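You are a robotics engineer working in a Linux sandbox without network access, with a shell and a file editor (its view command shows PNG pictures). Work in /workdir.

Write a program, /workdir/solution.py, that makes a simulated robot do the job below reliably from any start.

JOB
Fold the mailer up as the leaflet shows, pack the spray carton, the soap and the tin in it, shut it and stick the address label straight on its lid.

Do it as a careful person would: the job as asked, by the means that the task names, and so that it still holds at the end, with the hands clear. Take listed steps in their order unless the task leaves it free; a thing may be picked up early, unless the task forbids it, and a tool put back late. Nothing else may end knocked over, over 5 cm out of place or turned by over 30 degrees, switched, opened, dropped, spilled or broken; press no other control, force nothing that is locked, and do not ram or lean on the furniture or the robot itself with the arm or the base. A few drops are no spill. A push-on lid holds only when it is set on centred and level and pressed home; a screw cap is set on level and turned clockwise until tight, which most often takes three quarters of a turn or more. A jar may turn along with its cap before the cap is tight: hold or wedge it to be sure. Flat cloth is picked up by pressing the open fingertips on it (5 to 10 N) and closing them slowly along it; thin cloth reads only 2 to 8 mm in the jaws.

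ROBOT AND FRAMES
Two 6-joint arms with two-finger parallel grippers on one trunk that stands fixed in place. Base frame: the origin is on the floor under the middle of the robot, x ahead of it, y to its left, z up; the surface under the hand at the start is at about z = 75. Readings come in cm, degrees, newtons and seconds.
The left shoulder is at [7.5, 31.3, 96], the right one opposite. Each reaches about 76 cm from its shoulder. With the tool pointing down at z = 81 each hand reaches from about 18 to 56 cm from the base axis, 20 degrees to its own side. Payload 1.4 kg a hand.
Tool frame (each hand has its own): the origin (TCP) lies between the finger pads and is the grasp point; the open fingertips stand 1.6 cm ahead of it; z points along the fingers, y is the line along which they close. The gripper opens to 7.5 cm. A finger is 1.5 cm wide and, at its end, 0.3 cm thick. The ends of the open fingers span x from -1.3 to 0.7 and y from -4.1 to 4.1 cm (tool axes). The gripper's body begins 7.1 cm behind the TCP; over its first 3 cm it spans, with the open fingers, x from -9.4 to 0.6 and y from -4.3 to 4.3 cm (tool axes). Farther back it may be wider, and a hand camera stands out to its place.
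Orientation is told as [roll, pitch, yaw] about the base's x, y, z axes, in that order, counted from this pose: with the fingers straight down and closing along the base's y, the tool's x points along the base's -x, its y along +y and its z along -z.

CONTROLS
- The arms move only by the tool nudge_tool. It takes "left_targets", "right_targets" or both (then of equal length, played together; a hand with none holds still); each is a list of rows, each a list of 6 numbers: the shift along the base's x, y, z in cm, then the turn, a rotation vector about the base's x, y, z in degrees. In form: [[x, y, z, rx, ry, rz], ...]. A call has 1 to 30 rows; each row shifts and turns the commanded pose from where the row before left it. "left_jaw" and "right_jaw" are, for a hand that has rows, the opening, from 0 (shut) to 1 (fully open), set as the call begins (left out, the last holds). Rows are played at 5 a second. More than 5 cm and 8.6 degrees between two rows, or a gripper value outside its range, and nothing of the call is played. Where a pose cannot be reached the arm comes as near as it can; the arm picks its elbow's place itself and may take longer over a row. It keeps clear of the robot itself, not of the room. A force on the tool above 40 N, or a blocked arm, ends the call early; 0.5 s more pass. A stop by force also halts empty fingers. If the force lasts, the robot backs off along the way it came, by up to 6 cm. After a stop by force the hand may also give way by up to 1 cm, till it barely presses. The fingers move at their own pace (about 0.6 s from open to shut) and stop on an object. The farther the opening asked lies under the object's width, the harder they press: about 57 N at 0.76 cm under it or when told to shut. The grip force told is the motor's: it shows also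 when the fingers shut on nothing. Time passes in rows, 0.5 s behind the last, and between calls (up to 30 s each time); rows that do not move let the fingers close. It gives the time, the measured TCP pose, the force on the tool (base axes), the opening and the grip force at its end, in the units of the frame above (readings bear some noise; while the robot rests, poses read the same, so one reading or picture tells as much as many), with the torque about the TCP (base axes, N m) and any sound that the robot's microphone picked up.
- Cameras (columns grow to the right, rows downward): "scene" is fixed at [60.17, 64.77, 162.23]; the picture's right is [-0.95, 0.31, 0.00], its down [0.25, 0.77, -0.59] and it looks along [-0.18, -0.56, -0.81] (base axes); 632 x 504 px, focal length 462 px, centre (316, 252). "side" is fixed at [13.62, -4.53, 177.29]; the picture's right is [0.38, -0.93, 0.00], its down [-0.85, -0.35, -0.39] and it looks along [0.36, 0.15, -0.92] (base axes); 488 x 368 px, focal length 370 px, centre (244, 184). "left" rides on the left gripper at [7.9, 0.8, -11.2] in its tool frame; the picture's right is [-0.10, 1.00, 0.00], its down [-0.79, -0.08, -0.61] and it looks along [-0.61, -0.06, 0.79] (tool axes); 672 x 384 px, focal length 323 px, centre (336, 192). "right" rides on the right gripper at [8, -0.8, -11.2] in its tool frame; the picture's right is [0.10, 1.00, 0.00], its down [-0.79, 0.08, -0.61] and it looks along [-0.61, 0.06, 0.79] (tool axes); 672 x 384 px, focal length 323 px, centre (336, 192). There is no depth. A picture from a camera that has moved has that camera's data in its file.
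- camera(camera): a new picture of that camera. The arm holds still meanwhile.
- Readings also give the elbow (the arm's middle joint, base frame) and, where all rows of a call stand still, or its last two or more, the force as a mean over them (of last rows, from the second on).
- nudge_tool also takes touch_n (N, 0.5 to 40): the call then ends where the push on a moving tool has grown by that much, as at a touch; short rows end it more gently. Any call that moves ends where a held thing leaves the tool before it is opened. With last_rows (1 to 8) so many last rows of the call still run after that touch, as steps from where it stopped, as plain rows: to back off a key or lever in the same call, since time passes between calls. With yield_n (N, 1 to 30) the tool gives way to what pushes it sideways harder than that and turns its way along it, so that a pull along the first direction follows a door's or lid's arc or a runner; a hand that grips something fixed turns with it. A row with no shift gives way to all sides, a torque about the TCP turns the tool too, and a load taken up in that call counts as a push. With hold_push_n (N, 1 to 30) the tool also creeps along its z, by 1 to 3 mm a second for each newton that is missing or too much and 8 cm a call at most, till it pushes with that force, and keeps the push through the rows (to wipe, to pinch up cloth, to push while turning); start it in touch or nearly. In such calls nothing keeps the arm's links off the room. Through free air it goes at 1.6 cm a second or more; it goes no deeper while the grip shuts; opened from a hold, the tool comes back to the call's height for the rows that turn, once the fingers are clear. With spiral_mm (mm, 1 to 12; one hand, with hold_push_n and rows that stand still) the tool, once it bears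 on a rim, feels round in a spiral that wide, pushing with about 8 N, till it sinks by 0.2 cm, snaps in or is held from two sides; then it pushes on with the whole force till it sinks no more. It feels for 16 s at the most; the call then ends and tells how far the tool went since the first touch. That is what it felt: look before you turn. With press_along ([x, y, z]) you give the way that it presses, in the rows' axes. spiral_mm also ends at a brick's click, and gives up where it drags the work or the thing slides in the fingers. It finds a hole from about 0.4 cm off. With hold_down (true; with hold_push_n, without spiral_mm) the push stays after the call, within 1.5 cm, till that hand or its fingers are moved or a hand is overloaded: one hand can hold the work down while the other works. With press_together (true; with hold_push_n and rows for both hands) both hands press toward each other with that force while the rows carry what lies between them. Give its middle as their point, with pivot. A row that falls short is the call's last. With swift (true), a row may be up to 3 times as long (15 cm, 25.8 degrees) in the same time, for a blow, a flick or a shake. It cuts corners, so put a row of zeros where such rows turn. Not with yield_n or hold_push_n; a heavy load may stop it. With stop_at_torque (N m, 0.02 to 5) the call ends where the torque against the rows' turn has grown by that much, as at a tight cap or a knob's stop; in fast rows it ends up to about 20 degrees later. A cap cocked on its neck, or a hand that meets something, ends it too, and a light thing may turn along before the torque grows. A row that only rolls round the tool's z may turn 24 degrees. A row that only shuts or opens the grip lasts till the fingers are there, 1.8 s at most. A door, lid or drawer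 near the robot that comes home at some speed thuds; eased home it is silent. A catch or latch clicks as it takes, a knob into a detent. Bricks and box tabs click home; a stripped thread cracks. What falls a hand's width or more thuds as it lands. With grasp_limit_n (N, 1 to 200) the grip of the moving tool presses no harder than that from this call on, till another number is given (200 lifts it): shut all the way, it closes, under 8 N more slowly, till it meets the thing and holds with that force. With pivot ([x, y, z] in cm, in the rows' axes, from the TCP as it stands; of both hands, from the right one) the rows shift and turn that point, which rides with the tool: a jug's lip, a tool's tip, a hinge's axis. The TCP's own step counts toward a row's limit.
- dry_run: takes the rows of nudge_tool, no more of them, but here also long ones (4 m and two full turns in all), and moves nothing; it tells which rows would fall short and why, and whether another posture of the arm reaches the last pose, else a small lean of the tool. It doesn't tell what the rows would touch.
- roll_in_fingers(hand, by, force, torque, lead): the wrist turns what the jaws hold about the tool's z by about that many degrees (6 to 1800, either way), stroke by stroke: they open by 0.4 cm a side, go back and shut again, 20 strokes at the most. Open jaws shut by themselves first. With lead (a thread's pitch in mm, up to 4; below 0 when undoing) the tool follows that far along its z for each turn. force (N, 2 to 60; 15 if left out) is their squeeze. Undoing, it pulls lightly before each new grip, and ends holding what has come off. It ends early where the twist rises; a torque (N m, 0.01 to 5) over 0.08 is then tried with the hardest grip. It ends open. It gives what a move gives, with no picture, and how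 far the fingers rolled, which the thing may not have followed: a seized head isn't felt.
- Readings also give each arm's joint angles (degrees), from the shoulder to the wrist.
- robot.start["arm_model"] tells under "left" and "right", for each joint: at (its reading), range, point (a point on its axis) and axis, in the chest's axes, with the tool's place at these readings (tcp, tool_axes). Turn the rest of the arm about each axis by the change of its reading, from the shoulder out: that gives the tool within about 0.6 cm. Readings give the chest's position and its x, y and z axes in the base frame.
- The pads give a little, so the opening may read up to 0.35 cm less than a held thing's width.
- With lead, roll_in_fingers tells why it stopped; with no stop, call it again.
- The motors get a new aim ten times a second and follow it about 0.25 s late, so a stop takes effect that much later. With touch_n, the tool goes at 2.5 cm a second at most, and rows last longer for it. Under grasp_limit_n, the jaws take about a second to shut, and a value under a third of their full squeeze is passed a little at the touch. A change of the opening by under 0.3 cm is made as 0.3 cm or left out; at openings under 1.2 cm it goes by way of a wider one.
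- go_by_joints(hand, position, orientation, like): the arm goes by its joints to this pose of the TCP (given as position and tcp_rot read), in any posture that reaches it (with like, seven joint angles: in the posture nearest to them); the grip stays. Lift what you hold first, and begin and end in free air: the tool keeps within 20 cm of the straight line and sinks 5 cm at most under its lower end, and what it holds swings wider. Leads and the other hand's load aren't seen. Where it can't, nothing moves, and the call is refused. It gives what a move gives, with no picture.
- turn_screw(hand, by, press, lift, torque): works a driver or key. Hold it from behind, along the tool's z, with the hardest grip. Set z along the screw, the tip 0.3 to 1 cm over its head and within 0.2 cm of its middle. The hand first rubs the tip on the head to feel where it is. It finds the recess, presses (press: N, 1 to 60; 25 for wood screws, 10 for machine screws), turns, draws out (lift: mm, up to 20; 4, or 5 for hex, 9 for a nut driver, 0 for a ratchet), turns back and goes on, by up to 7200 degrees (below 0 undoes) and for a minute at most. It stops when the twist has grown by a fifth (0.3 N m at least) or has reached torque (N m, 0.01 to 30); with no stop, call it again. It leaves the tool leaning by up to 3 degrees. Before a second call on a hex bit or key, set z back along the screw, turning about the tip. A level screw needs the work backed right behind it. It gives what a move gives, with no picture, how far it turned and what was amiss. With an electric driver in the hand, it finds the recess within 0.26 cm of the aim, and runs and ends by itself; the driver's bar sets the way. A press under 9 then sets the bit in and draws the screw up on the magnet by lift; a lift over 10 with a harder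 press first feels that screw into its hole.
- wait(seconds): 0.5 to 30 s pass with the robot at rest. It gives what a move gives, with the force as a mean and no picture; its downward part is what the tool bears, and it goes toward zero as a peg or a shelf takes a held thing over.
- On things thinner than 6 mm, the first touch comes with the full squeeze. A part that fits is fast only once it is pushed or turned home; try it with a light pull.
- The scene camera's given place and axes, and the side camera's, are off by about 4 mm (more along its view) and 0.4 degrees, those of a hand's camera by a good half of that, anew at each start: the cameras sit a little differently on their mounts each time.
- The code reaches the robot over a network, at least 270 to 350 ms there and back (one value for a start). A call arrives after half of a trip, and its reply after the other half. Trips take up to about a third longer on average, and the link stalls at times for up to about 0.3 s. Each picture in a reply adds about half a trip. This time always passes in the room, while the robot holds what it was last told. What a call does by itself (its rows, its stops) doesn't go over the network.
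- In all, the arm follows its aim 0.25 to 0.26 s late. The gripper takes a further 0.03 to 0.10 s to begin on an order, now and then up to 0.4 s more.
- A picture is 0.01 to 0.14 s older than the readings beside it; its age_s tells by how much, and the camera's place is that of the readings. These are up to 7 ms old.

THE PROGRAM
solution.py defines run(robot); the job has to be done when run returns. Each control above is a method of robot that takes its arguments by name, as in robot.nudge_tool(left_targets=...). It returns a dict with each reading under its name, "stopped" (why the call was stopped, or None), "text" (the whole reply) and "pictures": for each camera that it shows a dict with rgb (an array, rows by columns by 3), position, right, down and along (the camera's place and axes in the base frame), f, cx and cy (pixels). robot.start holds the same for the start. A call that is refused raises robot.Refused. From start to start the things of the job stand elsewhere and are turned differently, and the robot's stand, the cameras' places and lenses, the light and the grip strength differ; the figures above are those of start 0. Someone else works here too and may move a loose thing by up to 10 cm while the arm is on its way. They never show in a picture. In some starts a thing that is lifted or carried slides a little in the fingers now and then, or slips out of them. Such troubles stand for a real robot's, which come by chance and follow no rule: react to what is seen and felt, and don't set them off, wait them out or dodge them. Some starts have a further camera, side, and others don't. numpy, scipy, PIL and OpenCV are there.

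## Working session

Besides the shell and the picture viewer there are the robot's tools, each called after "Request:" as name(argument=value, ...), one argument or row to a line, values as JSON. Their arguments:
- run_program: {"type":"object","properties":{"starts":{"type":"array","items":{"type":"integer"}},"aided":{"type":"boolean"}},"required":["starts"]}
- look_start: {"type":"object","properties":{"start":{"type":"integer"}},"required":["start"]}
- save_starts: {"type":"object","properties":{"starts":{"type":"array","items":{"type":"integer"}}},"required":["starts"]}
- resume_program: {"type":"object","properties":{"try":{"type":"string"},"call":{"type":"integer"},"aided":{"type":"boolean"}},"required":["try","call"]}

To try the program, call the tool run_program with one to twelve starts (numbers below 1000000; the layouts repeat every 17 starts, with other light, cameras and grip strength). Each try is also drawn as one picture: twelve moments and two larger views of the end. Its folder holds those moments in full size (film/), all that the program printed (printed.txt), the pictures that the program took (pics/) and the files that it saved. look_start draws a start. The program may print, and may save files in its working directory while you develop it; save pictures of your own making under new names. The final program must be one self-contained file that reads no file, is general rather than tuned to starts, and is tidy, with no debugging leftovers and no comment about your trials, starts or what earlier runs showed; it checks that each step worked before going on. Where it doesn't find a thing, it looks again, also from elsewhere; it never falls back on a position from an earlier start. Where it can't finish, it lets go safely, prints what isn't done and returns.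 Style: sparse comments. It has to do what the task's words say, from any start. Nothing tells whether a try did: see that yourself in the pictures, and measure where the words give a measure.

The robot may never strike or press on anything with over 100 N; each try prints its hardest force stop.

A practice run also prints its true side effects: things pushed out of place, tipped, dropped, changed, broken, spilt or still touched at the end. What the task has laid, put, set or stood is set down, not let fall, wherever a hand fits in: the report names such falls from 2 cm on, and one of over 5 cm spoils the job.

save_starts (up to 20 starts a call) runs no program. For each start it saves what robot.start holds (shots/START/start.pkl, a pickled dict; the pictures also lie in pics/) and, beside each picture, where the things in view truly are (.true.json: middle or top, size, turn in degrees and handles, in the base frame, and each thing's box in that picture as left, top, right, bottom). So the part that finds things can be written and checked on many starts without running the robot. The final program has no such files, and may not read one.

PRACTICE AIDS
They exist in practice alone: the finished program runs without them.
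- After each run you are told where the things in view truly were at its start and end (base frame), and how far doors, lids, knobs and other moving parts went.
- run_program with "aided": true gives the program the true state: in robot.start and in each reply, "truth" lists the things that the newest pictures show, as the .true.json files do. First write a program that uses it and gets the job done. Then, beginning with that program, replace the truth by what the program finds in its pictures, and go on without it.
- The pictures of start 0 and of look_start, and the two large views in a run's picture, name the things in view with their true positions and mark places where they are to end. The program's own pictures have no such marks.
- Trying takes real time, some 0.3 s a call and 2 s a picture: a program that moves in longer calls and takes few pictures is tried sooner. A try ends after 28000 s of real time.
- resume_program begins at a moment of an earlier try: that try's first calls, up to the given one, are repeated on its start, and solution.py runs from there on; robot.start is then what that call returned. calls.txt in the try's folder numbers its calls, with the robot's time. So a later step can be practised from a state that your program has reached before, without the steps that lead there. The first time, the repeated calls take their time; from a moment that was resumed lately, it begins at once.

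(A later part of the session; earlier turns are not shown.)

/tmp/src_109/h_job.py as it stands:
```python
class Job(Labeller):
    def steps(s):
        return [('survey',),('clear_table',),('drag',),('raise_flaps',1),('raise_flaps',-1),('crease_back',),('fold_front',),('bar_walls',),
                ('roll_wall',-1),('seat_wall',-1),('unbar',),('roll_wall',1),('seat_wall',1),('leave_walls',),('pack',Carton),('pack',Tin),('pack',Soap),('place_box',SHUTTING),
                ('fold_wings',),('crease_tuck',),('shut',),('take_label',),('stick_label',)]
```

```bash
cd /workdir; wc -l dev/src/*.py; cat dev/src/a_base.py
```

```text
  128 dev/src/a_base.py
  300 dev/src/b_see.py
   80 dev/src/c_rig.py
  137 dev/src/d_look.py
   87 dev/src/d_move.py
  239 dev/src/e_fold.py
   48 dev/src/e_pack.py
   72 dev/src/f_shut.py
   67 dev/src/g_label.py
   21 dev/src/h_job.py
 1179 total
"""Fold a mailer, pack three things in it, shut it and stick the address label on.

Lengths are in cm, angles in degrees, forces in N. Moves are given in the mailer's frame:
u away from the robot, v to the left, z up from the table. A side is 1 (left) or -1 (right).
"""
import contextlib
import copy
import re
import cv2
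import numpy as np
from scipy.spatial.transform import Rotation

TABLE=75.
X,Y,Z=np.eye(3)
ZERO=np.zeros(3)
SIDES=(1,-1)
HAND={1:'left',-1:'right'}
DOWN=np.diag([-1.,1,-1])
TIP=np.array([.1,0,1.6])
JOINTS=[0,1,3,4,5,6]
STIFFNESS=np.array([75,80,80,13,10.5,10])
PLAY=np.array([.22,.03,.08,.05,.05,0])

class Failed(Exception):
    """A step did not work."""

def vec(*a): return np.array(a,float)
def norm(v): return float(np.linalg.norm(v))
def unit(v): return np.asarray(v,float)/(norm(v)+1e-9)
def sind(a): return np.sin(np.radians(a))
def cosd(a): return np.cos(np.radians(a))
def heading(v): return float(np.degrees(np.arctan2(v[1],v[0])))
def wrap(a,period=360): return (a+period/2)%period-period/2
def spin(axis,angle):
    x,y,z=axis; K=np.array([[0,-z,y],[z,0,-x],[-y,x,0]])
    return np.eye(3)+sind(angle)*K+(1-cosd(angle))*K@K
def rz(angle): return spin(Z,angle)
def rotvec(R): return Rotation.from_matrix(R).as_rotvec(degrees=True)
def rotmat(v): return spin(unit(v),norm(v))
def tool(yaw,du=0,dv=0):
    """Fingers down, turned by yaw, their tips leaning toward +u by du and toward +v by dv."""
    a,b=spin(Y,-du),spin(X,dv)
    return (a@b if abs(sind(yaw))>.7 else b@a)@rz(yaw)@DOWN

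class Arm:
    """Kinematics at the fingertips, allowing for joint offsets, friction and compliance."""
    def __init__(s,start,name):
        m=start['arm_model'][name]; chest=vec(*start['chest position'])
        side=1 if name=='left' else -1; s.name,s.lean,s.middle=name,vec(.2*side,-.9,0),vec(38,15*side,85)
        s.at=np.array(m['at'])[JOINTS]; s.limits=np.array(m['range'],float)[JOINTS]; s.limits[2,0]=34
        s.points=np.array(m['point'])[JOINTS]+chest; s.axes=[unit(m['axis'][j]) for j in JOINTS]
        s.R=Rotation.from_matrix(np.array(m['tool_axes']).T).as_matrix(); s.tip=m['tcp']+chest+s.R@TIP
        s.bias=np.zeros(17); s.contact=ZERO; s.sync(start)
    def fk(s,q,true=True):
        """Fingertips, tool axes, and the joints' points and axes: as they truly lie, or as they are read."""
        R,t,points,axes=np.eye(3),ZERO,[],[]
        if true:
            R=rotmat(vec(*s.bias[9:11],0)+s.lean); t=s.bias[6:9]+s.middle-R@s.middle; q=q+s.bias[:6]
        for point,axis,angle in zip(s.points,s.axes,q-s.at):
            points.append(R@point+t); axes.append(R@axis)
            Q=spin(axis,angle); t=R@(point-Q@point)+t; R=R@Q
        return R@s.tip+t,R@s.R,np.array(points),np.array(axes)
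    def ik(s,p,R,q,margin=2,true=True):
        """The joint angles that come nearest to a pose, and the miss."""
        low,high=s.limits[:,0]+margin,s.limits[:,1]-margin
        for _ in range(30):
            p0,R0,points,axes=s.fk(q,true)
            e=np.r_[p-p0,15*np.radians(rotvec(R@R0.T))]
            if norm(e)<.005: break
            J=np.vstack([np.cross(axes,p0-points).T,15*axes.T])
            for _ in range(2):
                d=np.degrees(np.linalg.solve(J.T@J+.3*np.eye(6),J.T@e)); J*=~((q<=low)&(d<0)|(q>=high)&(d>0))
            if norm(d)<.002: break
            q=np.clip(q+d*min(1,20/np.abs(d).max()),low,high)
        return q,norm(e)
    def solve(s,p,R,tolerance=.15):
        q,miss=s.ik(p,R,s.q)
        if miss>tolerance: raise Failed(f'the {s.name} hand cannot reach {p.round()}')
        return q
    def read(s,reply):
        R=Rotation.from_euler('xyz',reply[s.name+'_tcp_rot'],degrees=True).as_matrix()@DOWN
        return reply[s.name+'_position']+R@TIP,R
    def motors(s,reply): return s.ik(*s.read(reply),np.array(reply[s.name+'_joint angles'])[JOINTS],-3,False)[0]
    def joints(s,reply):
        q=s.motors(reply)
        return q-PLAY*np.tanh((s.sent-q)/.2)
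    def sync(s,reply):
        """Start afresh from where the arm is, as the robot does after a stop."""
        s.command=s.read(reply); s.q=s.sent=s.motors(reply)
        s.goal=s.fk(s.q)[:2]; s.lag=np.zeros(6); s.force=ZERO
    def trim(s,reply):
        """Take up half of what the hand misses its goal by in free air."""
        p,R=s.fk(s.joints(reply))[:2]; shift,turn=p-s.goal[0],rotvec(R@s.goal[1].T)
        if norm(shift)<1.8 and norm(turn)<7: s.command=s.command[0]+shift/2,rotmat(turn/2)@s.command[1]
    def posture(s,p,R): return s.ik(p,R,s.q*(np.arange(6)<5))[0]
    def plan(s,way,step,turn):
        """Poses at even steps along a way. Wide turns go round the way that the wrist allows."""
        poses=[]; (p0,R0),F0=s.goal,s.force
        for p,R,F in way:
            legs=[(p,R,F)]
            if norm(rotvec(R@R0.T))>110: legs.insert(0,((p+p0)/2,s.fk((s.posture(p0,R0)+s.posture(p,R))/2)[1],F0))
            for p,R,F in legs:
                r=rotvec(R@R0.T); n=int(max(norm(p-p0)/step,norm(r)/turn,norm(F-F0)/3)-1e-6)+1
                poses+=[(p0+(p-p0)*k/n,rotmat(r*k/n)@R0,F0+(F-F0)*k/n) for k in range(1,n+1)]
                p0,R0,F0=p,R,F
        return poses
    def row(s,p,R,F):
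        """The row that brings the fingertips to p, R while they push with F."""
        q=s.solve(p,R,5); p,R,points,axes=s.fk(q)
        band=vec(.36,.45+.016*norm((points[3]-points[1])[:2]),.38,.5,.42,.42)+PLAY
        s.lag=np.clip(s.lag+10*(q-s.q),-band,band); s.q,s.goal,s.force=q,(p,R),F
        load=np.cross(axes,p-points)@F+np.cross(axes,R@s.contact)@Z*F[2]
        s.sent=q+s.lag+np.degrees(load/100/STIFFNESS)
        p,R=s.fk(s.sent,False)[:2]; p0,R0=s.command; tcp=p0-R0@TIP
        d=np.r_[p-R@TIP-tcp,rotvec(R@R0.T)]; d/=max(1,norm(d[:3])/4.9,norm(d[3:])/8.5)
        R=rotmat(d[3:])@R0; s.command=(tcp+d[:3]+R@TIP,R)
        return d.tolist()

def hand_parts(gap):
    """Corners of the convex parts of a hand in its own axes, from the fingertips."""
    def block(xs,ys,depth): return [(x-.1,y,-depth) for x in xs for y in ys]
    def finger(side,sections): return [p for d,x in sections for p in block((-x,.6),(side*gap/2,side*(gap/2+.17+.32*min(d,7.7))),d)]
    parts=[finger(side,sections) for side in SIDES for sections in (((0,.4),(4,3.3)),((4,3.3),(6,5.4)),((6,5.4),(7.7,9.4),(8.7,9.4)))]
    parts.append([p for d in (8.7,11.5) for p in block((-9.4,.6),(-4.3,4.3),d)])
    parts.append([(-4.5+r*cosd(a),r*sind(a),-d) for d,r in ((11.5,3),(24,3.7)) for a in range(0,360,45)])
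    parts.append([p for d in (13.2,14.6) for p in block((-2,8),(-.7,.7),d)])
    parts.append([p for d in (12.3,15.6) for p in block((7.1,10.3),(-2.2,2.2),d)])
    return [np.array(part) for part in parts]
```

```bash
cd /workdir; cat dev/src/c_rig.py dev/src/d_look.py
```

```text
class Rig:
    """Both arms and all cameras, worked in a frame that lies on the table."""
    def __init__(s,robot):
        s.robot=robot; s.last=robot.start; s.heard=''; s.carrier=s.emptied_at=None
        s.arms={h:Arm(robot.start,h) for h in HAND.values()}; s.resume={}
        s.fixed=[name for name in ('scene','side') if name in robot.start['pictures']]
        s.bias={name:s.arms[name].bias if name in s.arms else np.zeros(6) for name in s.fixed+list(s.arms)}
        s.frame(0,0,0)
    def frame(s,x,y,yaw): s.origin,s.axes=vec(x,y,TABLE),rz(yaw)
    def local(s,p): return s.axes.T@(p-s.origin)
    def world(s,p): return s.origin+s.axes@p
    def tip(s,h):
        arm=s.arms[h]
        return s.local(arm.fk(arm.joints(s.last))[0])
    def aim(s,h):
        p,R=s.arms[h].goal
        return s.local(p),s.axes.T@R
    def gap(s,h): return s.last[h+'_finger_gap']
    def send(s,**call):
        s.last=reply=s.robot.nudge_tool(**call)
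        s.heard+=' '.join(line for line in reply['text'].split('\n') if 'heard' in line)
        short='out of reach' in reply['text'] and any(np.any(call.get(h+'_targets')) for h in s.arms)
        for h,arm in s.arms.items():
            if reply['stopped'] or short and h+'_targets' in call:
                s.resume.setdefault(h,(*arm.goal,arm.force)); arm.sync(reply)
        return not (reply['stopped'] or short)
    def play(s,ways,jaw=None,step=2.5,turn=6,still=0,free=False,brace=None,**options):
        """Move hands along ways, whose points are a place, or (place, orientation[, force]).

        With free, the miss at the end trims later moves. The hand named by brace pushes against the moving one.
        """
        plans={}
        for h,way in ways.items():
            R=s.aim(h)[1]; points=[]
            for w in way:
                p,turned,F=(*w,ZERO)[:3] if np.ndim(w[0]) else (w,None,ZERO); R=R if turned is None else turned
                points.append((s.world(vec(*p)),s.axes@R,s.axes@vec(*F)))
            plans[h]=s.arms[h].plan(points,step,turn)
        for other,pose in s.resume.items():
            if other not in ways and norm(pose[0]-s.arms[other].goal[0])<2.5:
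                s.arms[other].goal,s.arms[other].force=pose[:2],pose[2]; plans[other]=[pose]
        if brace: plans[brace]=[(*s.arms[brace].goal,vec(-F[0],-F[1],s.arms[brace].force[2])) for _,_,F in plans[h]]
        s.resume={}; n=max(map(len,plans.values()))+still
        plans={h:poses+poses[-1:]*(n-len(poses)) for h,poses in plans.items()}
        if jaw is not None: options.update({h+'_jaw':g/7.5 for h,g in (jaw if isinstance(jaw,dict) else dict.fromkeys(ways,jaw)).items()})
        done=s.perform(plans,options)
        for h in ways if free and done else (): s.arms[h].trim(s.last)
        return done
    def perform(s,plans,options,tries=3):
        arms={h:copy.copy(s.arms[h]) for h in plans}
        rows={h:[arms[h].row(*pose) for pose in poses] for h,poses in plans.items()}
        for h,arm in arms.items(): vars(s.arms[h]).update(vars(arm))
        n=len(rows[h])
        for i in range(0,n,30):
            if s.send(**{h+'_targets':rows[h][i:i+30] for h in rows},**options): continue
            emptied=re.search(r'in row (\d+).*left the tool',s.last['text'])
            if not emptied or not tries: return False
            k=min(i+int(emptied[1]),n)-1; s.emptied_at=s.carrier and s.tip(s.carrier)
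            rest={h:plans.get(h,[pose]*n)[k:] for h,pose in s.resume.items()}; s.resume={}
            return s.perform(rest,options,tries-1)
        return True
    def go(s,h,*way,**options): return s.play({h:way},**options)
    def hover(s,h,*way,**options): return s.go(h,*way,step=3.5,turn=8,free=True,**options)
    def press(s,h,p,R,force):
        s.hover(h,(p-10*R[:,2],R),p+1.4*Z,jaw=0); s.go(h,p,(p,None,-force*Z),step=.7)
    def withdraw(s,h,by=9):
        p,R=s.aim(h); s.go(h,p,p-R[:,2]*by)
    def bear_down(s,h,force): s.go(h,(*s.aim(h),-force*Z))
    def grip(s,h,gap,force=200):
        for _ in range(3):
            was=s.gap(h); s.send(**{h+'_targets':[[0]*6],h+'_jaw':gap/7.5},grasp_limit_n=force)
            if abs(s.gap(h)-gap)<.4 if gap else s.last[h+'_grip_force']>.6*min(force,40): break
            if abs(was-s.gap(h))<.1: break
        return s.gap(h)
    def pinch(s,h,force=200):
        """Shut a hand, and tell whether there is card in it."""
        return .1<s.grip(h,0,force)<1
    def lag(s,h): return s.tip(h)-s.aim(h)[0]
    def wait(s,seconds): s.last=s.robot.wait(seconds=seconds)
    def look(s,*names): return [View(name,s.robot.camera(camera=name)['pictures'][name],s) for name in names]
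def hand_points(p,R,gap):
    share=np.linspace(0,1,7)[:,None,None,None]
    return p+np.vstack([(part[:,None]*share+part*(1-share)).reshape(-1,3) for part in hand_parts(gap)])@R.T
def distance(points,blocks):
    """The least distance of points from blocks, each given by its axes, middle and half sizes."""
    return min([np.linalg.norm(np.maximum(np.abs((points-c)@R)-half,0),axis=-1).min() for R,c,half in blocks],default=99.)
def blocks_of(body):
    if isinstance(body,Mailer):
        return [(R,t+R@(corners.max(0)+corners.min(0))/2,np.ptp(corners,axis=0)/2+.15*Z) for corners,R,t,_ in body.faces()]
    R,c=body.axes(),body.origin(); half=vec(*body.size)/2
    if isinstance(body,Label): return [(R,c+R@vec(4.3,0,3.75),vec(6,5.9,3.8)),(R,c+7.4*Z,vec(4,3,.2))]
    return [(R,c+half[2]*Z,half)]
def reaching(side,p,yaw=0,least=5):
    """A hand pointing down at p, leaning back toward its shoulder as far as the distance asks."""
    out=vec(p[0]-6,p[1]-30*side,0); lean=np.interp(norm(out)+.5*max(p[2]-TABLE-8,0),[30,45,56,65],[least,max(least,9),27,46])
    return spin(unit(np.cross(out,Z)),lean)@tool(yaw)

class Watcher(Rig):
    """Keeps track of the mailer and of the other things on the table."""
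    def survey(s):
        """Find the flat mailer, calibrate arms and cameras on its outline, then find all else."""
        spread=dict(x=3,y=3,yaw=8); s.firm=set(); s.things={}
        for _ in range(3):
            s.frame(0,0,0)
            s.play({HAND[side]:[(vec(25,5+24*side,19),tool(-20*side))] for side in SIDES},jaw=0,step=4,turn=8)
            views=s.look(*s.fixed,*s.arms)
            mailer=fit(search(Mailer(x=38.,y=5.),views,21,54,3),views,spread,(4,3,2,1.5,1,.6,.4),True)
            x,y=np.clip(mailer['x'],32,42),np.clip(mailer['y'],-8,16)
            for u,v,z,yaw,du,out in ((31-x,None,20,0,15,0),(3,22,15,-85,0,15),(7,15,13,-35,20,25),(-2,15,13,60,10,25),(-4,10,12,0,25,10)):
                s.play({HAND[side]:[(vec(x+u,y+v*side if v else 38*side,z),tool(yaw*side,du,-out*side))] for side in SIDES},step=4,turn=8)
                views+=s.look(*s.arms)
            mailer=fit(mailer,views,spread,(2.5,2,1.5,1,.6,.4,.3),True)
            if mailer.support[1]>.85: break
            for bias in s.bias.values(): bias[:]=0
        else: raise Failed('the flat mailer was not found')
        for arm in s.arms.values(): arm.goal=arm.fk(arm.q)[:2]
        s.adopt(mailer); s.foot=80; s.table=np.uint8(np.abs(Plan.GRID[0]-44)<29)
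        for kind in GOODS+(Label,): s.find(kind,views)
        s.measure_table(Plan(views,0))
    def adopt(s,mailer): s.mailer=mailer; s.frame(mailer['x'],mailer['y'],mailer['yaw'])
    def measure_table(s,plan):
        """Mark the table's top, and find its front edge and the foot of the leaflet that stands at its back."""
        known=Plan.raster(sum(map(blocks_of,[s.mailer,*s.things.values()]),[]),1.5)
        bare=plan.seen&(known==0); warm=warmth(plan.rgb); middle=np.s_[50:100,70:210]
        wood=np.where(bare,np.sign(warm-.5*np.median(warm[middle][bare[middle]])),0)
        front=np.cumsum(wood[:70,70:210].sum(1)).argmin()
        back=int(np.median(np.cumsum(cv2.blur((wood+known)[100:145,120:170],(11,1)),0).argmax(0)))+100
        s.edge,s.foot=plan.CORNER[0]+plan.CELL*vec(front,back)
        s.table=cv2.medianBlur(np.uint8((wood>0)|(known>0)),13); s.table[:front]=s.table[back:]=0
    def sight(s,kind,views,guess=None):
        """The best match for a thing in the pictures, or None. A match near the guess counts for more."""
        on_table=cv2.dilate(s.table,np.ones((7,7),'u1'))
        areas=[on_table]+[on_table*Plan.around(guess.origin(),radius) for radius in (13,3) if guess]
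        starts=[thing for thing,likeness in Plan(views,kind.size[2]).spot(kind,areas) if likeness>.4]+[guess]*bool(guess)
        fits=[fit(thing,views,dict(x=1,y=1,yaw=10),(1,.7,.5,.3,.3)) for thing in starts]
        def merit(thing): return np.prod(thing.support)/(2 if guess and norm(thing.origin()-guess.origin())>13 else 1)
        return max([thing for thing in fits if thing.support[0]>15 and thing.support[1]>.45],key=merit,default=None)
    def find(s,kind,views,guess=None):
        """Find a thing in the pictures; failing that, look for it from elsewhere."""
        spots=[vec(x,kind.side*y,TABLE+18) for x,y in ((31,38),(42,28),(30,16),(40,44),(30,-16),(31,-38))]
        if guess: spots.insert(0,vec(max(guess['x']-7,27),guess['y'],TABLE+16))
        while not (thing:=s.sight(kind,views,guess)):
            if not spots: raise Failed(f'the {kind.name} was not found')
            p=spots.pop(0); side=1 if p[1]>0 else -1; h=HAND[side]; R=reaching(side,p,0,4); blocks=s.obstacles()
            if s.rooms(h,[(p,R)],7.5,blocks)[0]>1: s.travel(h,p,R,7.5,blocks,s.roundabout(h,p),jaw=7.5); views=s.look(h,*s.fixed)
        s.things[kind]=thing
        return thing
    def locate(s,expected={},hands=HAND.values()):
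        """Measure the mailer's place and creases, and move the frame to it.

        expected gives the creases that were just worked: an angle, or the least, likeliest and greatest.
        """
        views=s.look(*s.fixed,*hands); guess=s.mailer.posed({k:np.median(a) for k,a in expected.items()})
        spread=dict(x=1.5,y=1.5,yaw=5); spread.update({k:1 if k in s.firm else 10 if k in expected else 4 for k in guess.pose if k in CUT})
        def agreement(mailer): return sum(v.agreement(mailer) for v in views)
        def refine(mailer):
            for v in views: v.error[:]=0; v.place()
            mailer=fit(mailer,views,spread); spans={k:a for k,a in expected.items() if np.ndim(a)}
            for k,(least,likely,greatest) in spans.items():
                angles=[mailer[k],*np.arange(least,greatest+1,6.)]
                mailer=max((mailer.posed({k:a}) for a in angles),key=lambda m:agreement(m)-.03*abs(m[k]-likely))
            return fit(mailer,views,spread,(.8,.5,.3)) if spans else mailer
        mailer=refine(guess)
        if mailer.support[1]<.7: mailer=max(mailer,refine(search(guess,views,12,22.5)),key=agreement)
        s.adopt(mailer)
        return mailer
    def park(s,*sides):
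        """Lift hands clear, to where their cameras overlook the mailer."""
        ways={}
        for side in sides or SIDES:
            p=s.aim(HAND[side])[0]; spot=s.origin+vec(-6,22*side,18); spot[0]=np.clip(spot[0],25,36)
            ways[HAND[side]]=[vec(*p[:2],max(p[2],12)),(s.local(spot),s.axes.T@reaching(side,spot,-15*side))]
        s.play(ways,step=4,turn=8,free=True)
    def let_go(s):
        """Set down what is carried, open both hands and draw them back."""
        for side,h in HAND.items():
            if h==s.carrier: s.go(h,s.aim(h)[0]*[1,1,0]+.5*Z,touch_n=8); s.carrier=None
            s.go(h,s.aim(h)); s.grip(h,min(s.gap(h)+3.5,7.5)); p,R=s.aim(h)
            if abs(p[1])<20 or p[2]<12: s.go(h,p-7*R[:,2]+2*Z,step=1.5)
        s.park()
    def insist(s,step):
        """Repeat a step till it tells that it has worked."""
        for _ in range(3):
            if step(): return
            s.let_go(); s.locate()
        raise Failed(f'{step.__name__} did not work in three tries')
    def obstacles(s,*but):
        leaning=spin(Y,30); leaflet=(leaning,vec(s.foot,10,TABLE)+leaning@vec(5,0,15),vec(5,30,20))
        shelf=(np.eye(3),vec(0,0,TABLE),vec(17,70,13)); shoulders=[(np.eye(3),vec(6,30*side,90),vec(7,7,15)) for side in SIDES]
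        return [leaflet,shelf]+shoulders+[b for body in (s.mailer,*s.things.values()) if type(body) not in but for b in blocks_of(body)]
    def rooms(s,h,poses,gap,blocks):
        """A hand's distance from the blocks in a row of base frame poses; below zero where it cannot follow."""
        arm=copy.copy(s.arms[h]); arm.q=arm.posture(*poses[0][:2]); rooms=np.full(len(poses),-1.)
        for k,(p,R,*_) in enumerate(poses):
            try: arm.q=arm.solve(p,R)
            except Failed: break
            rooms[k]=min(distance(hand_points(p,R,gap),blocks),1.5)
        return rooms
    def travel(s,h,p,R,gap,blocks,vias=([],),load=0,**options):
        """Go to a pose of the base frame by the first of some ways that keeps the hand and its load clear."""
        def room(way):
            poses=arm.plan([(p,R,ZERO) for p,R in way],3,15); rooms=s.rooms(h,poses,gap,blocks)
            if load: rooms=np.minimum(rooms,[distance(p+circle(load),blocks) for p,_,_ in poses])
            return rooms.min()+rooms.mean()/10
        arm=s.arms[h]; start,turned=arm.goal; middle=arm.fk((arm.q+arm.posture(p,R))/2)[1]; ways=[]
        for via in vias:
            for style,ending in ((R,1),(middle,2),(middle,1),(tool(0,10),1),(tool(0,10),2),(turned,1)):
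                ways.append([(at,turned if norm((at-start)[:2])<1 else style if len(via)-k>=ending else R) for k,at in enumerate(via)]+[(p,R)])
        best=(-9,)
        for way in ways:
            best=max(best,(room(way),way),key=lambda option:option[0])
            if best[0]>1.6: break
        return s.hover(h,*[(s.local(p),s.axes.T@R) for p,R in best[1]],**options)
    def roundabout(s,h,p):
        """Ways to a place: straight, or wide of the box."""
        side=1 if h=='left' else -1; start=s.arms[h].goal[0]; up=vec(*start[:2],max(start[2],TABLE+12.5))
        return [[up]]+[[up,s.mailer.origin()+vec(u,v*side,13)] for u,v in ((-3,24),(5,29),(-8,20),(5,36))]
```

```bash
cd /workdir; cat dev/src/e_fold.py dev/src/h_job.py
```

```text
def torque(angle,length):
    """What it takes to bend a fresh crease, in N cm."""
    return .03*length*min(angle,13+.43*(angle-13))

class Flap:
    """Poses for raising a flat panel with the outer finger, which pushes on its cut edge and then on its underside."""
    GAP=5
    def __init__(s,u,v,depth): s.side,s.hinge,s.depth=int(np.sign(v)),vec(u,v,.15),depth
    def at(s,angle,radius,tilt=8,along=0,across=0,lift=0,down=0):
        out=s.side*Y; Q,T=spin(s.side*X,angle),spin(s.side*X,-tilt)
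        return s.hinge+Q@(out*radius+(lift-.15)*Z)-T@out*s.GAP/2,T@tool(0,6),Q@(across*Z-along*out)-down*Z

def on_front(side,inward,v,radius=4.3,push=(0,0),out=30):
    """A pose with the jaws across the front wall while that leans out a little."""
    return vec(-5.64,side*v,.15)+spin(Y,-11)@vec(inward,0,radius),tool(-90*side,11,-out*side),vec(push[0],push[1]*side,0)
def on_back_ear(side,wall,du,down=0,back=0):
    R=tool(0,du)
    return vec(5.64,9.4*side,.15)+spin(Y,-wall)@vec(4.4,0,3.2)-R[:,2]*back,R,-down*Z
def on_back_ears(*way): return {h:[on_back_ear(side,*point) for point in way] for side,h in HAND.items()}
def on_inner_wall(outer,top,inner,along):
    """The v and z of a point on the outer face of the inner side wall."""
    def way(angle): return vec(cosd(angle),sind(angle))
    return vec(9.83,.15)+6.9*way(outer)+.68*way(outer+top)+along*way(outer+top+inner)+.2*way(outer+top+inner-90)
def astride(side,z,down=0,out=0): return vec(3,9.5*side,z),tool(0,45),vec(0,out*side,-down)

class Folder(Arranger):
    """Makes the open box out of the flat mailer."""
    def pick_edge(s,flap):
        """Catch a flat panel's cut edge on a fingertip, by friction."""
        h,r=HAND[flap.side],flap.depth
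        for _ in range(4):
            s.hover(h,flap.at(0,r+1.1,lift=8),jaw=flap.GAP); s.locate(hands=[h])
            s.hover(h,flap.at(0,r+1.1,lift=3),flap.at(0,r+1.1,lift=1.2))
            s.go(h,flap.at(0,r+1.1,down=4),flap.at(0,r-.2,along=3.5,down=4),flap.at(0,r,along=8.5,down=4),step=.5,still=1)
            s.go(h,flap.at(0,r,along=8.5,down=2),flap.at(0,r,along=8.5),flap.at(8,r,along=8.5,across=1),step=.2)
            if s.lag(h)[1]*flap.side>-2.2: return
            s.go(h,flap.at(0,r,lift=2.5))
    def raise_flaps(s,side):
        """Bend up the end of a side panel, so that a finger fits under it later, and fold the back ear."""
        h,other=HAND[side],HAND[-side]; inner,top,ear=('inner',side),('top',side),('back ear',side)
        def raised(): return s.mailer[inner]+s.mailer[top]>12
        for _ in range(4):
            if raised() and s.mailer[ear]>72: return
            s.press(other,vec(7,-3.5*side,.3),tool(0,20,30*side),20)
            if not raised():
                flap=Flap(1,17.1*side,6.9); r=flap.depth; s.pick_edge(flap)
                s.go(h,*[flap.at(a,r,along=9,across=1.5) for a in (20,30,40,50,58)],step=.8)
                p,R,force=flap.at(62,r,along=9,across=1.5); s.go(h,(p-s.lag(h)*[0,1,1],R,force),step=.8)
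                s.go(h,flap.at(45,r,along=2),flap.at(30,r+1),flap.at(35,r+3),step=1.5)
                s.mailer.pose.update({inner:20,top:5})
            if s.mailer[ear]<=72:
                flap=Flap(8.5,9.48*side,5.12); r=flap.depth
                if s.mailer[ear]<9:
                    s.pick_edge(flap); s.go(h,*[flap.at(a,r,along=9,across=1.5) for a in (18,28,38)],step=.6)
                    s.go(h,flap.at(25,r,along=3),flap.at(15,r+1),step=1)
                else: s.hover(h,flap.at(0,r+1.5,15,lift=9),flap.at(15,r+1),jaw=flap.GAP)
                s.go(h,flap.at(3,r+1.3,28),flap.at(0,r+.8,30,down=1),step=1)
                s.go(h,flap.at(0,r-.6,30,2,down=1),flap.at(15,r-1,30,2,1),*[flap.at(a,3.8,30,1,torque(a,6.3)/3.8) for a in (30,45,65)],step=.7)
                over=[flap.at(a,3.8,np.interp(a,[90,150],[28,18]),0,torque(a,6.3)/3.8,-.15) for a in np.linspace(80,172,8)]
                s.go(h,*over,flap.at(176,3.8,18,0,12,-.15),step=1.2,still=3)
                s.go(h,*[flap.at(a,r,20) for a,r in ((172,3.8),(150,3.8),(120,4),(90,4.5),(80,8))],step=1.5)
            s.withdraw(other); s.park(); s.locate({inner:(0,20,36),ear:(0,90,102)})
        raise Failed('the flaps did not stay up')
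    def crease_front(s):
        """Tip the mailer by a back ear, take the front wall from below, stand it up and crease it."""
        h,other,v='right','left',-5.5
        def finger(p,du,out,gap,force=ZERO):
            R=tool(90,du,out); return vec(*p)-R[:,1]*gap/2,R,force
        def wall(angle,radius,out,du,share,along=0):
            Q=spin(Y,angle); return finger(vec(-5.64,v,.15)+Q@vec(-radius,0,-.2),du,out,5,Q@vec(along*share,0,share*torque(angle,19)/radius))
        def tipped(angle): return on_back_ear(1,back-angle,26-angle)
        back=s.take_back_ears(26,1); s.go(other,*[tipped(a) for a in (7,14,21)],step=1,turn=3,still=1)
        s.hover(h,finger((-12.9,v,13),5,15,7.5),finger((-12.9,v,8),15,15,7.5),jaw=7.5)
        s.go(h,finger((-12.8,v,4.7),20,15,7.5),finger((-10.9,v,3.8),20,15,7.5),step=1)
        s.play({h:[s.aim(h)],other:[tipped(21),tipped(11)]},jaw={h:0},step=.5,turn=2,grasp_limit_n=30)
        if not s.pinch(h,30): return False
        s.grip(other,3); s.withdraw(other,6)
        s.go(h,finger((-5.64,v,5.6),0,25,0),step=1,turn=4); s.go(h,finger((-5.64,v,3.2),0,25,0),step=1)
        s.locate({'front':88}); s.press(other,vec(1.5,5,.3),tool(-90,0,-30),18); s.locate()
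        s.go(h,wall(85,3.6,28,3,.3),wall(80,5.9,30,12,.6,-3),jaw=5,brace=other,step=1)
        s.go(h,*[wall(a,5.7,30,10,1.1) for a in (90,105,118,127)],brace=other,step=1); s.wait(20)
        s.go(h,*[wall(a,5.7,30,10,share) for a,share in ((115,.7),(100,.3),(80,0))],on_front(-1,0,4.5),brace=other,step=1.5)
        return True
    def fold_front_ear(s,side):
        """Sweep a front ear round and pinch it flat on the wall, which the other hand holds."""
        h,other=HAND[side],HAND[-side]
        def finger(inward,v,gap=5.4,radius=4.3,push=(0,0)): return on_front(side,inward-gap/2,v,radius,push,34)
        s.hover(h,finger(-2.2,16,radius=11),jaw=5.4); s.locate({'front':79}); s.hover(h,finger(-2.2,13.5))
        s.go(h,*[finger(n,v,push=F) for n,v,F in ((0,13.5,(.5,0)),(2,13.1,(1.5,-.5)),(3.3,11.9,(1.5,-1)),(3.4,10.2,(.5,-2)))],step=1,brace=other)
        s.go(h,finger(3.3,9.8,4.2,push=(0,-2)),finger(3.3,7.8,4.2,push=(0,-3)),jaw=4.2,step=.7,brace=other,grasp_limit_n=200)
        s.go(h,finger(.1,7,0),jaw=0,step=.3,brace=other,grasp_limit_n=30)
        if not s.pinch(h,30) or s.gap(h)<.42: return False
        s.bear_down(h,10); s.mailer.pose['front ear',side]=168; s.leave_front(-side)
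        return True
    def leave_front(s,side):
        h=HAND[side]; v=abs(s.aim(h)[0][1])
        s.go(h,on_front(side,0,v),on_front(side,1,v),jaw=4.2,step=.4,grasp_limit_n=200)
        s.go(h,on_front(side,1,v+1,8.5),on_front(side,1,v+3,12))
    def fold_front(s):
        """Crease the front wall and fold both its ears, each hand holding the wall for the other."""
        s.locate({'front':(0,s.mailer['front'],90),**{('front ear',side):(0,s.mailer['front ear',side],115) for side in SIDES}})
        if s.mailer['front']>50: s.hover('right',on_front(-1,0,7,12),on_front(-1,-.4,4.5),jaw=5)
        elif not s.crease_front(): return False
        if not s.pinch('right',40): return False
        if s.aim('left')[0][2]<2: s.withdraw('left',10)
        s.go('right',s.aim('right')); s.bear_down('right',10)
        if not (s.fold_front_ear(1) and s.fold_front_ear(-1)): return False
        s.locate({('front ear',1):103}); s.press('left',vec(1,5,.3),tool(-90,0,-30),18); s.leave_front(-1); s.withdraw('left',10); s.park()
        mailer=s.locate({'front':(30,68,90),**{('front ear',side):(0,103,115) for side in SIDES}})
        return mailer['front']>50 and min(mailer['front ear',side] for side in SIDES)>55
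    def take_back_ears(s,du,*sides):
        """Pinch back ears, and tell the angle of the back wall."""
        def above(wall,du,back): return {HAND[side]:[on_back_ear(side,wall,du,0,back)] for side in sides}
        for _ in range(4):
            s.play(above(s.mailer['back'],du+10,8),jaw=4,step=3.5,turn=8,free=True); was=s.origin
            wall=s.locate(hands=[HAND[side] for side in sides])['back']
            if norm(s.origin-was)>2: continue
            s.play(above(wall,du+2,3),free=True); s.play(above(wall,du,0),step=1.5,free=True)
            if all([s.pinch(HAND[side]) for side in sides]): return wall
            s.play(above(wall,du,0),jaw=4,still=3)
        raise Failed('the back ears could not be taken')
    def leave_back_ear(s,side):
        h=HAND[side]; s.go(h,s.aim(h),step=.7); s.grip(h,3.5); p,R=s.aim(h)
        s.go(h,p+vec(-2,0,5),(p+vec(-2,7*side,9),tool(0,20,-20*side)))
    def raise_back(s,goal,end):
        """Turn the back wall up by both its ears, stroke by stroke, and slide the mailer to a place meanwhile."""
        def stroke(last):
            s.play(on_back_ears(*[(a,du+a-wall,max(a-68,0)*.33) for a in np.linspace(wall,last,6)]),turn=5,still=1)
            return last,du+last-wall
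        du=np.clip(s.mailer['back']-25,17,28); wall=s.take_back_ears(du,*SIDES)
        while wall<58 or du>wall-36:
            wall=stroke(max(wall,min(wall+39,62)))[0]; du=max(17,wall-38)
            for side,h in HAND.items():
                s.grip(h,2); s.go(h,on_back_ear(side,wall,du),turn=8,still=1); s.grip(h,0)
        wall,du=stroke(max(wall,72)); s.carry(goal,*SIDES); stroke(end); s.mailer.pose['back']=91
    def crease_back(s):
        s.raise_back((WORK_X,s.creasing[1]),96); s.wait(12)
        s.play(on_back_ears((85,47,4),(70,32,1),(58,22)),turn=5)
        s.play(on_back_ears((58,22)),jaw=3.5,still=2); s.play(on_back_ears((58,26,0,7))); s.park()
        return s.locate({'back':(0,52,90)})['back']>33
    def lay_bar(s):
        """Stand the back wall up, lay the open left fingers on the ears and close them to draw the front wall up."""
        h,other='left','right'; R=tool(90,0,-45)
        def at(u,z,force=ZERO): return vec(u,4,z-.45),R,force
        def front_finger(): return s.tip(h)[0]-s.gap(h)/2
        s.raise_back(s.rolling,92); s.go(other,s.aim(other)); s.grip(other,2)
        s.go(other,(s.aim(other)[0]+vec(1,0,.9),tool(0,48)),still=1); s.grip(other,0); s.bear_down(other,14); s.leave_back_ear(1)
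        s.go(h,(vec(-7,15,15),tool(0,20,-30)),jaw=7.5,step=3,turn=8); front=s.locate({'back':90})['front']
        corner,_,z=vec(-5.64,0,.15)+spin(Y,front)@vec(-6.56,0,2.6); gap=min(2.3-corner,7.5); u=corner+.5+gap/2
        s.hover(h,(vec(-5,10,14),tool(70,10,-35)),at(u,11),at(u,z+1.2),jaw=gap)
        s.go(h,at(u,z+.1),at(u,z-.2,vec(1,0,-7)),step=.4,still=1)
        travel=.117*max(88.5-front,1); goal=front_finger()+travel; push=1
        while goal-front_finger()>.2 and gap>4:
            stride=np.clip(goal-front_finger(),.35,.8); t=np.clip(1-(goal-front_finger()-stride)/travel,0,1)
            gap-=stride; u+=stride/2; push=np.clip(push-3*s.lag(h)[0],-2,4)
            s.go(h,at(u,z+(6.7-z)*t,vec(push,0,-10-5*t)),jaw=gap,step=.4,still=1)
        s.go(h,at(u,6.7,vec(push-1,0,-18))); s.leave_back_ear(-1)
    def lift_bar(s):
        p=s.aim('left')[0]
        s.go('left',p,p+vec(-.3,0,1.5),p+vec(-4,0,4),(vec(-6,10,14),tool(70,10,-35)),(vec(-7,15,15),tool(0,20,-30)),step=3,turn=8)
    def bar_walls(s):
        """Hold front and back wall nearly upright with the left hand alone."""
        s.lay_bar(); s.go('right',(vec(-.5,-17,14),tool(90,5,15)),vec(-.5,-13,14),jaw=0,step=3,turn=8)
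        if s.ease_walls(): return True
        s.lift_bar(); s.park(); s.wait(5); s.locate({'front':(36,68,90),'back':(24,46,90)})
        return False
    def ease_walls(s):
        """Spread and shift the fingers till both walls lean out just enough for the side wall's top."""
        h='left'; p,R=s.arms[h].goal; gap,push=s.gap(h),(s.axes.T@s.arms[h].force)[0]
        def hold(**options): s.go(h,(s.local(p),s.axes.T@R,vec(push,0,-18)),**options)
        for _ in range(7):
            mailer=s.locate({'front':(66,87,90),'back':(42,87,90)}); front,back=mailer['front'],mailer['back']
            if min(front,back)<70: break
            if max(abs(front-87.3),abs(back-86.7))<2.4: return True
            if abs(front+back-174)>2.8:
                gap=np.clip(gap+(front+back-174)/8.2,3.6,7.2); hold(jaw=gap,still=2,grasp_limit_n=200); continue
            way=np.sign(back-front); goal=s.tip(h)[0]-.04*push+.045*(back-front)
            while (goal-s.tip(h)[0]+.04*push)*way>0 and push*way<10:
                push+=.7*way; hold(still=1)
            push-=2*way; hold()
        return 83.5<min(front,back) and max(front,back)<91
    def unbar(s):
        s.lift_bar(); s.locate(); s.go('right',astride(-1,s.tip('right')[2],2)); s.carry(s.packing,-1); s.bear_down('right',8); s.locate()
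    def roll_wall(s,side):
        """Lift a side panel, roll it over the ears and pinch it down till its tabs click into the base."""
        h=HAND[side]
        def finger(at,out,gap=0,push=(0,0),u=-.5,du=25):
            R=tool(0,du,-out*side); return vec(u,at[0]*side,at[1])+R[:,1]*side*gap/2,R,vec(0,push[0]*side,push[1])
        def under(angles,out,depth): return finger(on_inner_wall(*angles,6.6)+vec(.5,0)-depth*vec(sind(out-16),cosd(out-16)),out)
        s.hover(h,finger((26,9),30),finger((26,1.2),38),jaw=0)
        for angle in (32,38,44):
            s.go(h,finger((23.3,.7),38),under((0,8,angle),38,2.2),step=.8,still=1); s.go(h,under((3,11,42),38,4.8),step=1.2,still=1)
            if s.lag(h)[1]*side<2.2: break
            s.go(h,finger((26,1),38))
        else: raise Failed('the side panel could not be lifted')
        s.go(h,under((26,10,34),34,4.8),finger(on_inner_wall(45,10,33,2.2),27),finger(on_inner_wall(62,10,33,2.5),20),step=1.2)
        s.go(h,finger(on_inner_wall(74,11,36,2.9),20,7.5),jaw=7.5,step=.6,grasp_limit_n=200)
        s.go(h,finger((7.2,9.6),18,7.5,(-1,-1)),finger((5.8,8.5),17,7.5,(-1,-2)),finger((4.8,7.1),15,7.5,(0,-2)),step=1)
        s.go(h,finger((4.6,5.5),8,5.8,(0,-2)),jaw=5.8,step=.5); s.go(h,finger((5.4,4.3),3,4.6,(0,-2)),jaw=4.6,step=.5)
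        s.go(h,finger((6.3,3.6),0,3.8,(0,-1),3,45),jaw=3.8,step=.8,turn=5)
        s.go(h,astride(side,3.2),jaw=0,step=.3,grasp_limit_n=7,still=3); s.grip(h,0,7)
    def seat_wall(s,side):
        """Squeeze the wall to draw its tabs over their slots, slacken the grip and push till they click."""
        h=HAND[side]; arm=s.arms[h]; s.heard=''
        for _ in range(9):
            s.go(h,astride(side,3.2))
            if s.grip(h,0)>1: s.grip(h,2.4); s.go(h,astride(side,2.8)); s.grip(h,0)
            s.go(h,astride(side,3.2,0,3),jaw=0,grasp_limit_n=3,still=4)
            arm.contact=vec(.5,0,-8.7); s.go(h,astride(side,2,5,3),astride(side,2,19,3),step=.4,still=3)
            clicked='click' in s.heard
            if clicked: s.grip(h,1.3); s.go(h,astride(side,2,21),jaw=1.3,still=1)
            else: s.go(h,astride(side,2,5)); s.grip(h,2.4); s.go(h,astride(side,2,10,-2),astride(side,2,19,-3),step=.4,still=2)
            s.go(h,astride(side,2.2,8),jaw=2.4); arm.contact=ZERO
            if clicked: break
        s.grip(h,0,30)
        if 'click' not in s.heard: raise Failed('the tabs did not click home')
        creases={(name,side):90 for name in ('outer','top','inner','front ear','back ear')}
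        s.mailer.pose.update(creases,front=87,back=87); s.firm|={*creases,'front','back'}
    def carry(s,goal,*sides):
        """Slide the mailer to a place with the hands that hold it."""
        shift,turn=s.local(vec(*goal,TABLE)),-s.mailer['yaw']; ways={}
        for h in map(HAND.get,sides):
            (p,R),force=s.aim(h),s.axes.T@s.arms[h].force; push=-.5*force[2]*unit(rz(turn)@p+shift-p)
            ways[h]=[(rz(turn*t)@p+shift*t,rz(turn*t)@R,force+push) for t in np.linspace(0,1,5)]
            ways[h]+=[ways[h][-1]]*2+[(*ways[h][-1][:2],force)]
        s.play(ways,step=.8,turn=3,still=1); s.adopt(s.mailer.posed(dict(x=goal[0],y=goal[1],yaw=0)))
    def leave_walls(s,goal=None):
        s.play({h:[(s.tip(h),tool(0,45),-2*Z)] for h in s.arms}); s.carry(goal or s.packing,*SIDES); s.play({h:[s.aim(h)] for h in s.arms},jaw=2.6,still=2,grasp_limit_n=200)
        s.play({h:[s.aim(h)[0]+vec(-2,0,3),(s.aim(h)[0]+vec(-4,0,8),tool(0,35)),(vec(-5,14*side,13),tool(0,20))] for side,h in HAND.items()})
        s.park(); s.locate()
    def place_box(s,goal):
        """Take the open box by its side walls and slide it to a place, unless it stands there."""
        for _ in range(3):
            if norm(s.origin[:2]-goal)<1.5 and abs(s.mailer['yaw'])<4: return
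            s.play({h:[(vec(-4,12*side,12),tool(0,30))] for side,h in HAND.items()},jaw=4.5,step=3.5,turn=8,free=True); s.locate()
            s.play({h:[(vec(-1.5,9.5*side,9),tool(0,45)),vec(1,9.5*side,4.5)] for side,h in HAND.items()},step=1.5,free=True)
            for h in s.arms: s.grip(h,0,25)
            s.leave_walls(goal)
        raise Failed('the box would not slide')
class Job(Labeller):
    def steps(s):
        """What is to be done, in order: each part of the job with its steps and their arguments."""
        return [('finding the things',[(s.survey,)]),
                ('making room',[(s.clear_table,),(s.drag,)]),
                ('creasing the mailer',[(s.raise_flaps,1),(s.raise_flaps,-1),(s.insist,s.crease_back),(s.insist,s.fold_front)]),
                ('rolling in the side walls',[(s.insist,s.bar_walls),(s.roll_wall,-1),(s.seat_wall,-1),(s.unbar,),(s.roll_wall,1),(s.seat_wall,1),(s.leave_walls,)]),
                *[(f'packing the {kind.name}',[(s.pack,kind)]) for kind in GOODS],
                ('shutting the lid',[(s.place_box,SHUTTING),(s.insist,s.fold_wings),(s.insist,s.crease_tuck),(s.insist,s.shut)]),
                ('sticking the label on',[(s.take_label,),(s.stick_label,)])]

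def run(robot):
    job=Job(robot); parts=job.steps()
    try:
        while parts:
            for step,*arguments in parts[0][1]: step(*arguments)
            parts.pop(0)
        print('The mailer is folded, packed, shut and labelled.')
    except Exception as trouble:
        print(f'Stopped: {trouble}. Not done: {", ".join(name for name,_ in parts)}.')
        with contextlib.suppress(Exception): job.let_go()
```

```bash
cd /workdir; python3 dev/o.py 113 130 v 289:334 | cut -c1-260
```

```text
### 113_start130
== let go call 332 | front=51 @46.9,19.0,17
```

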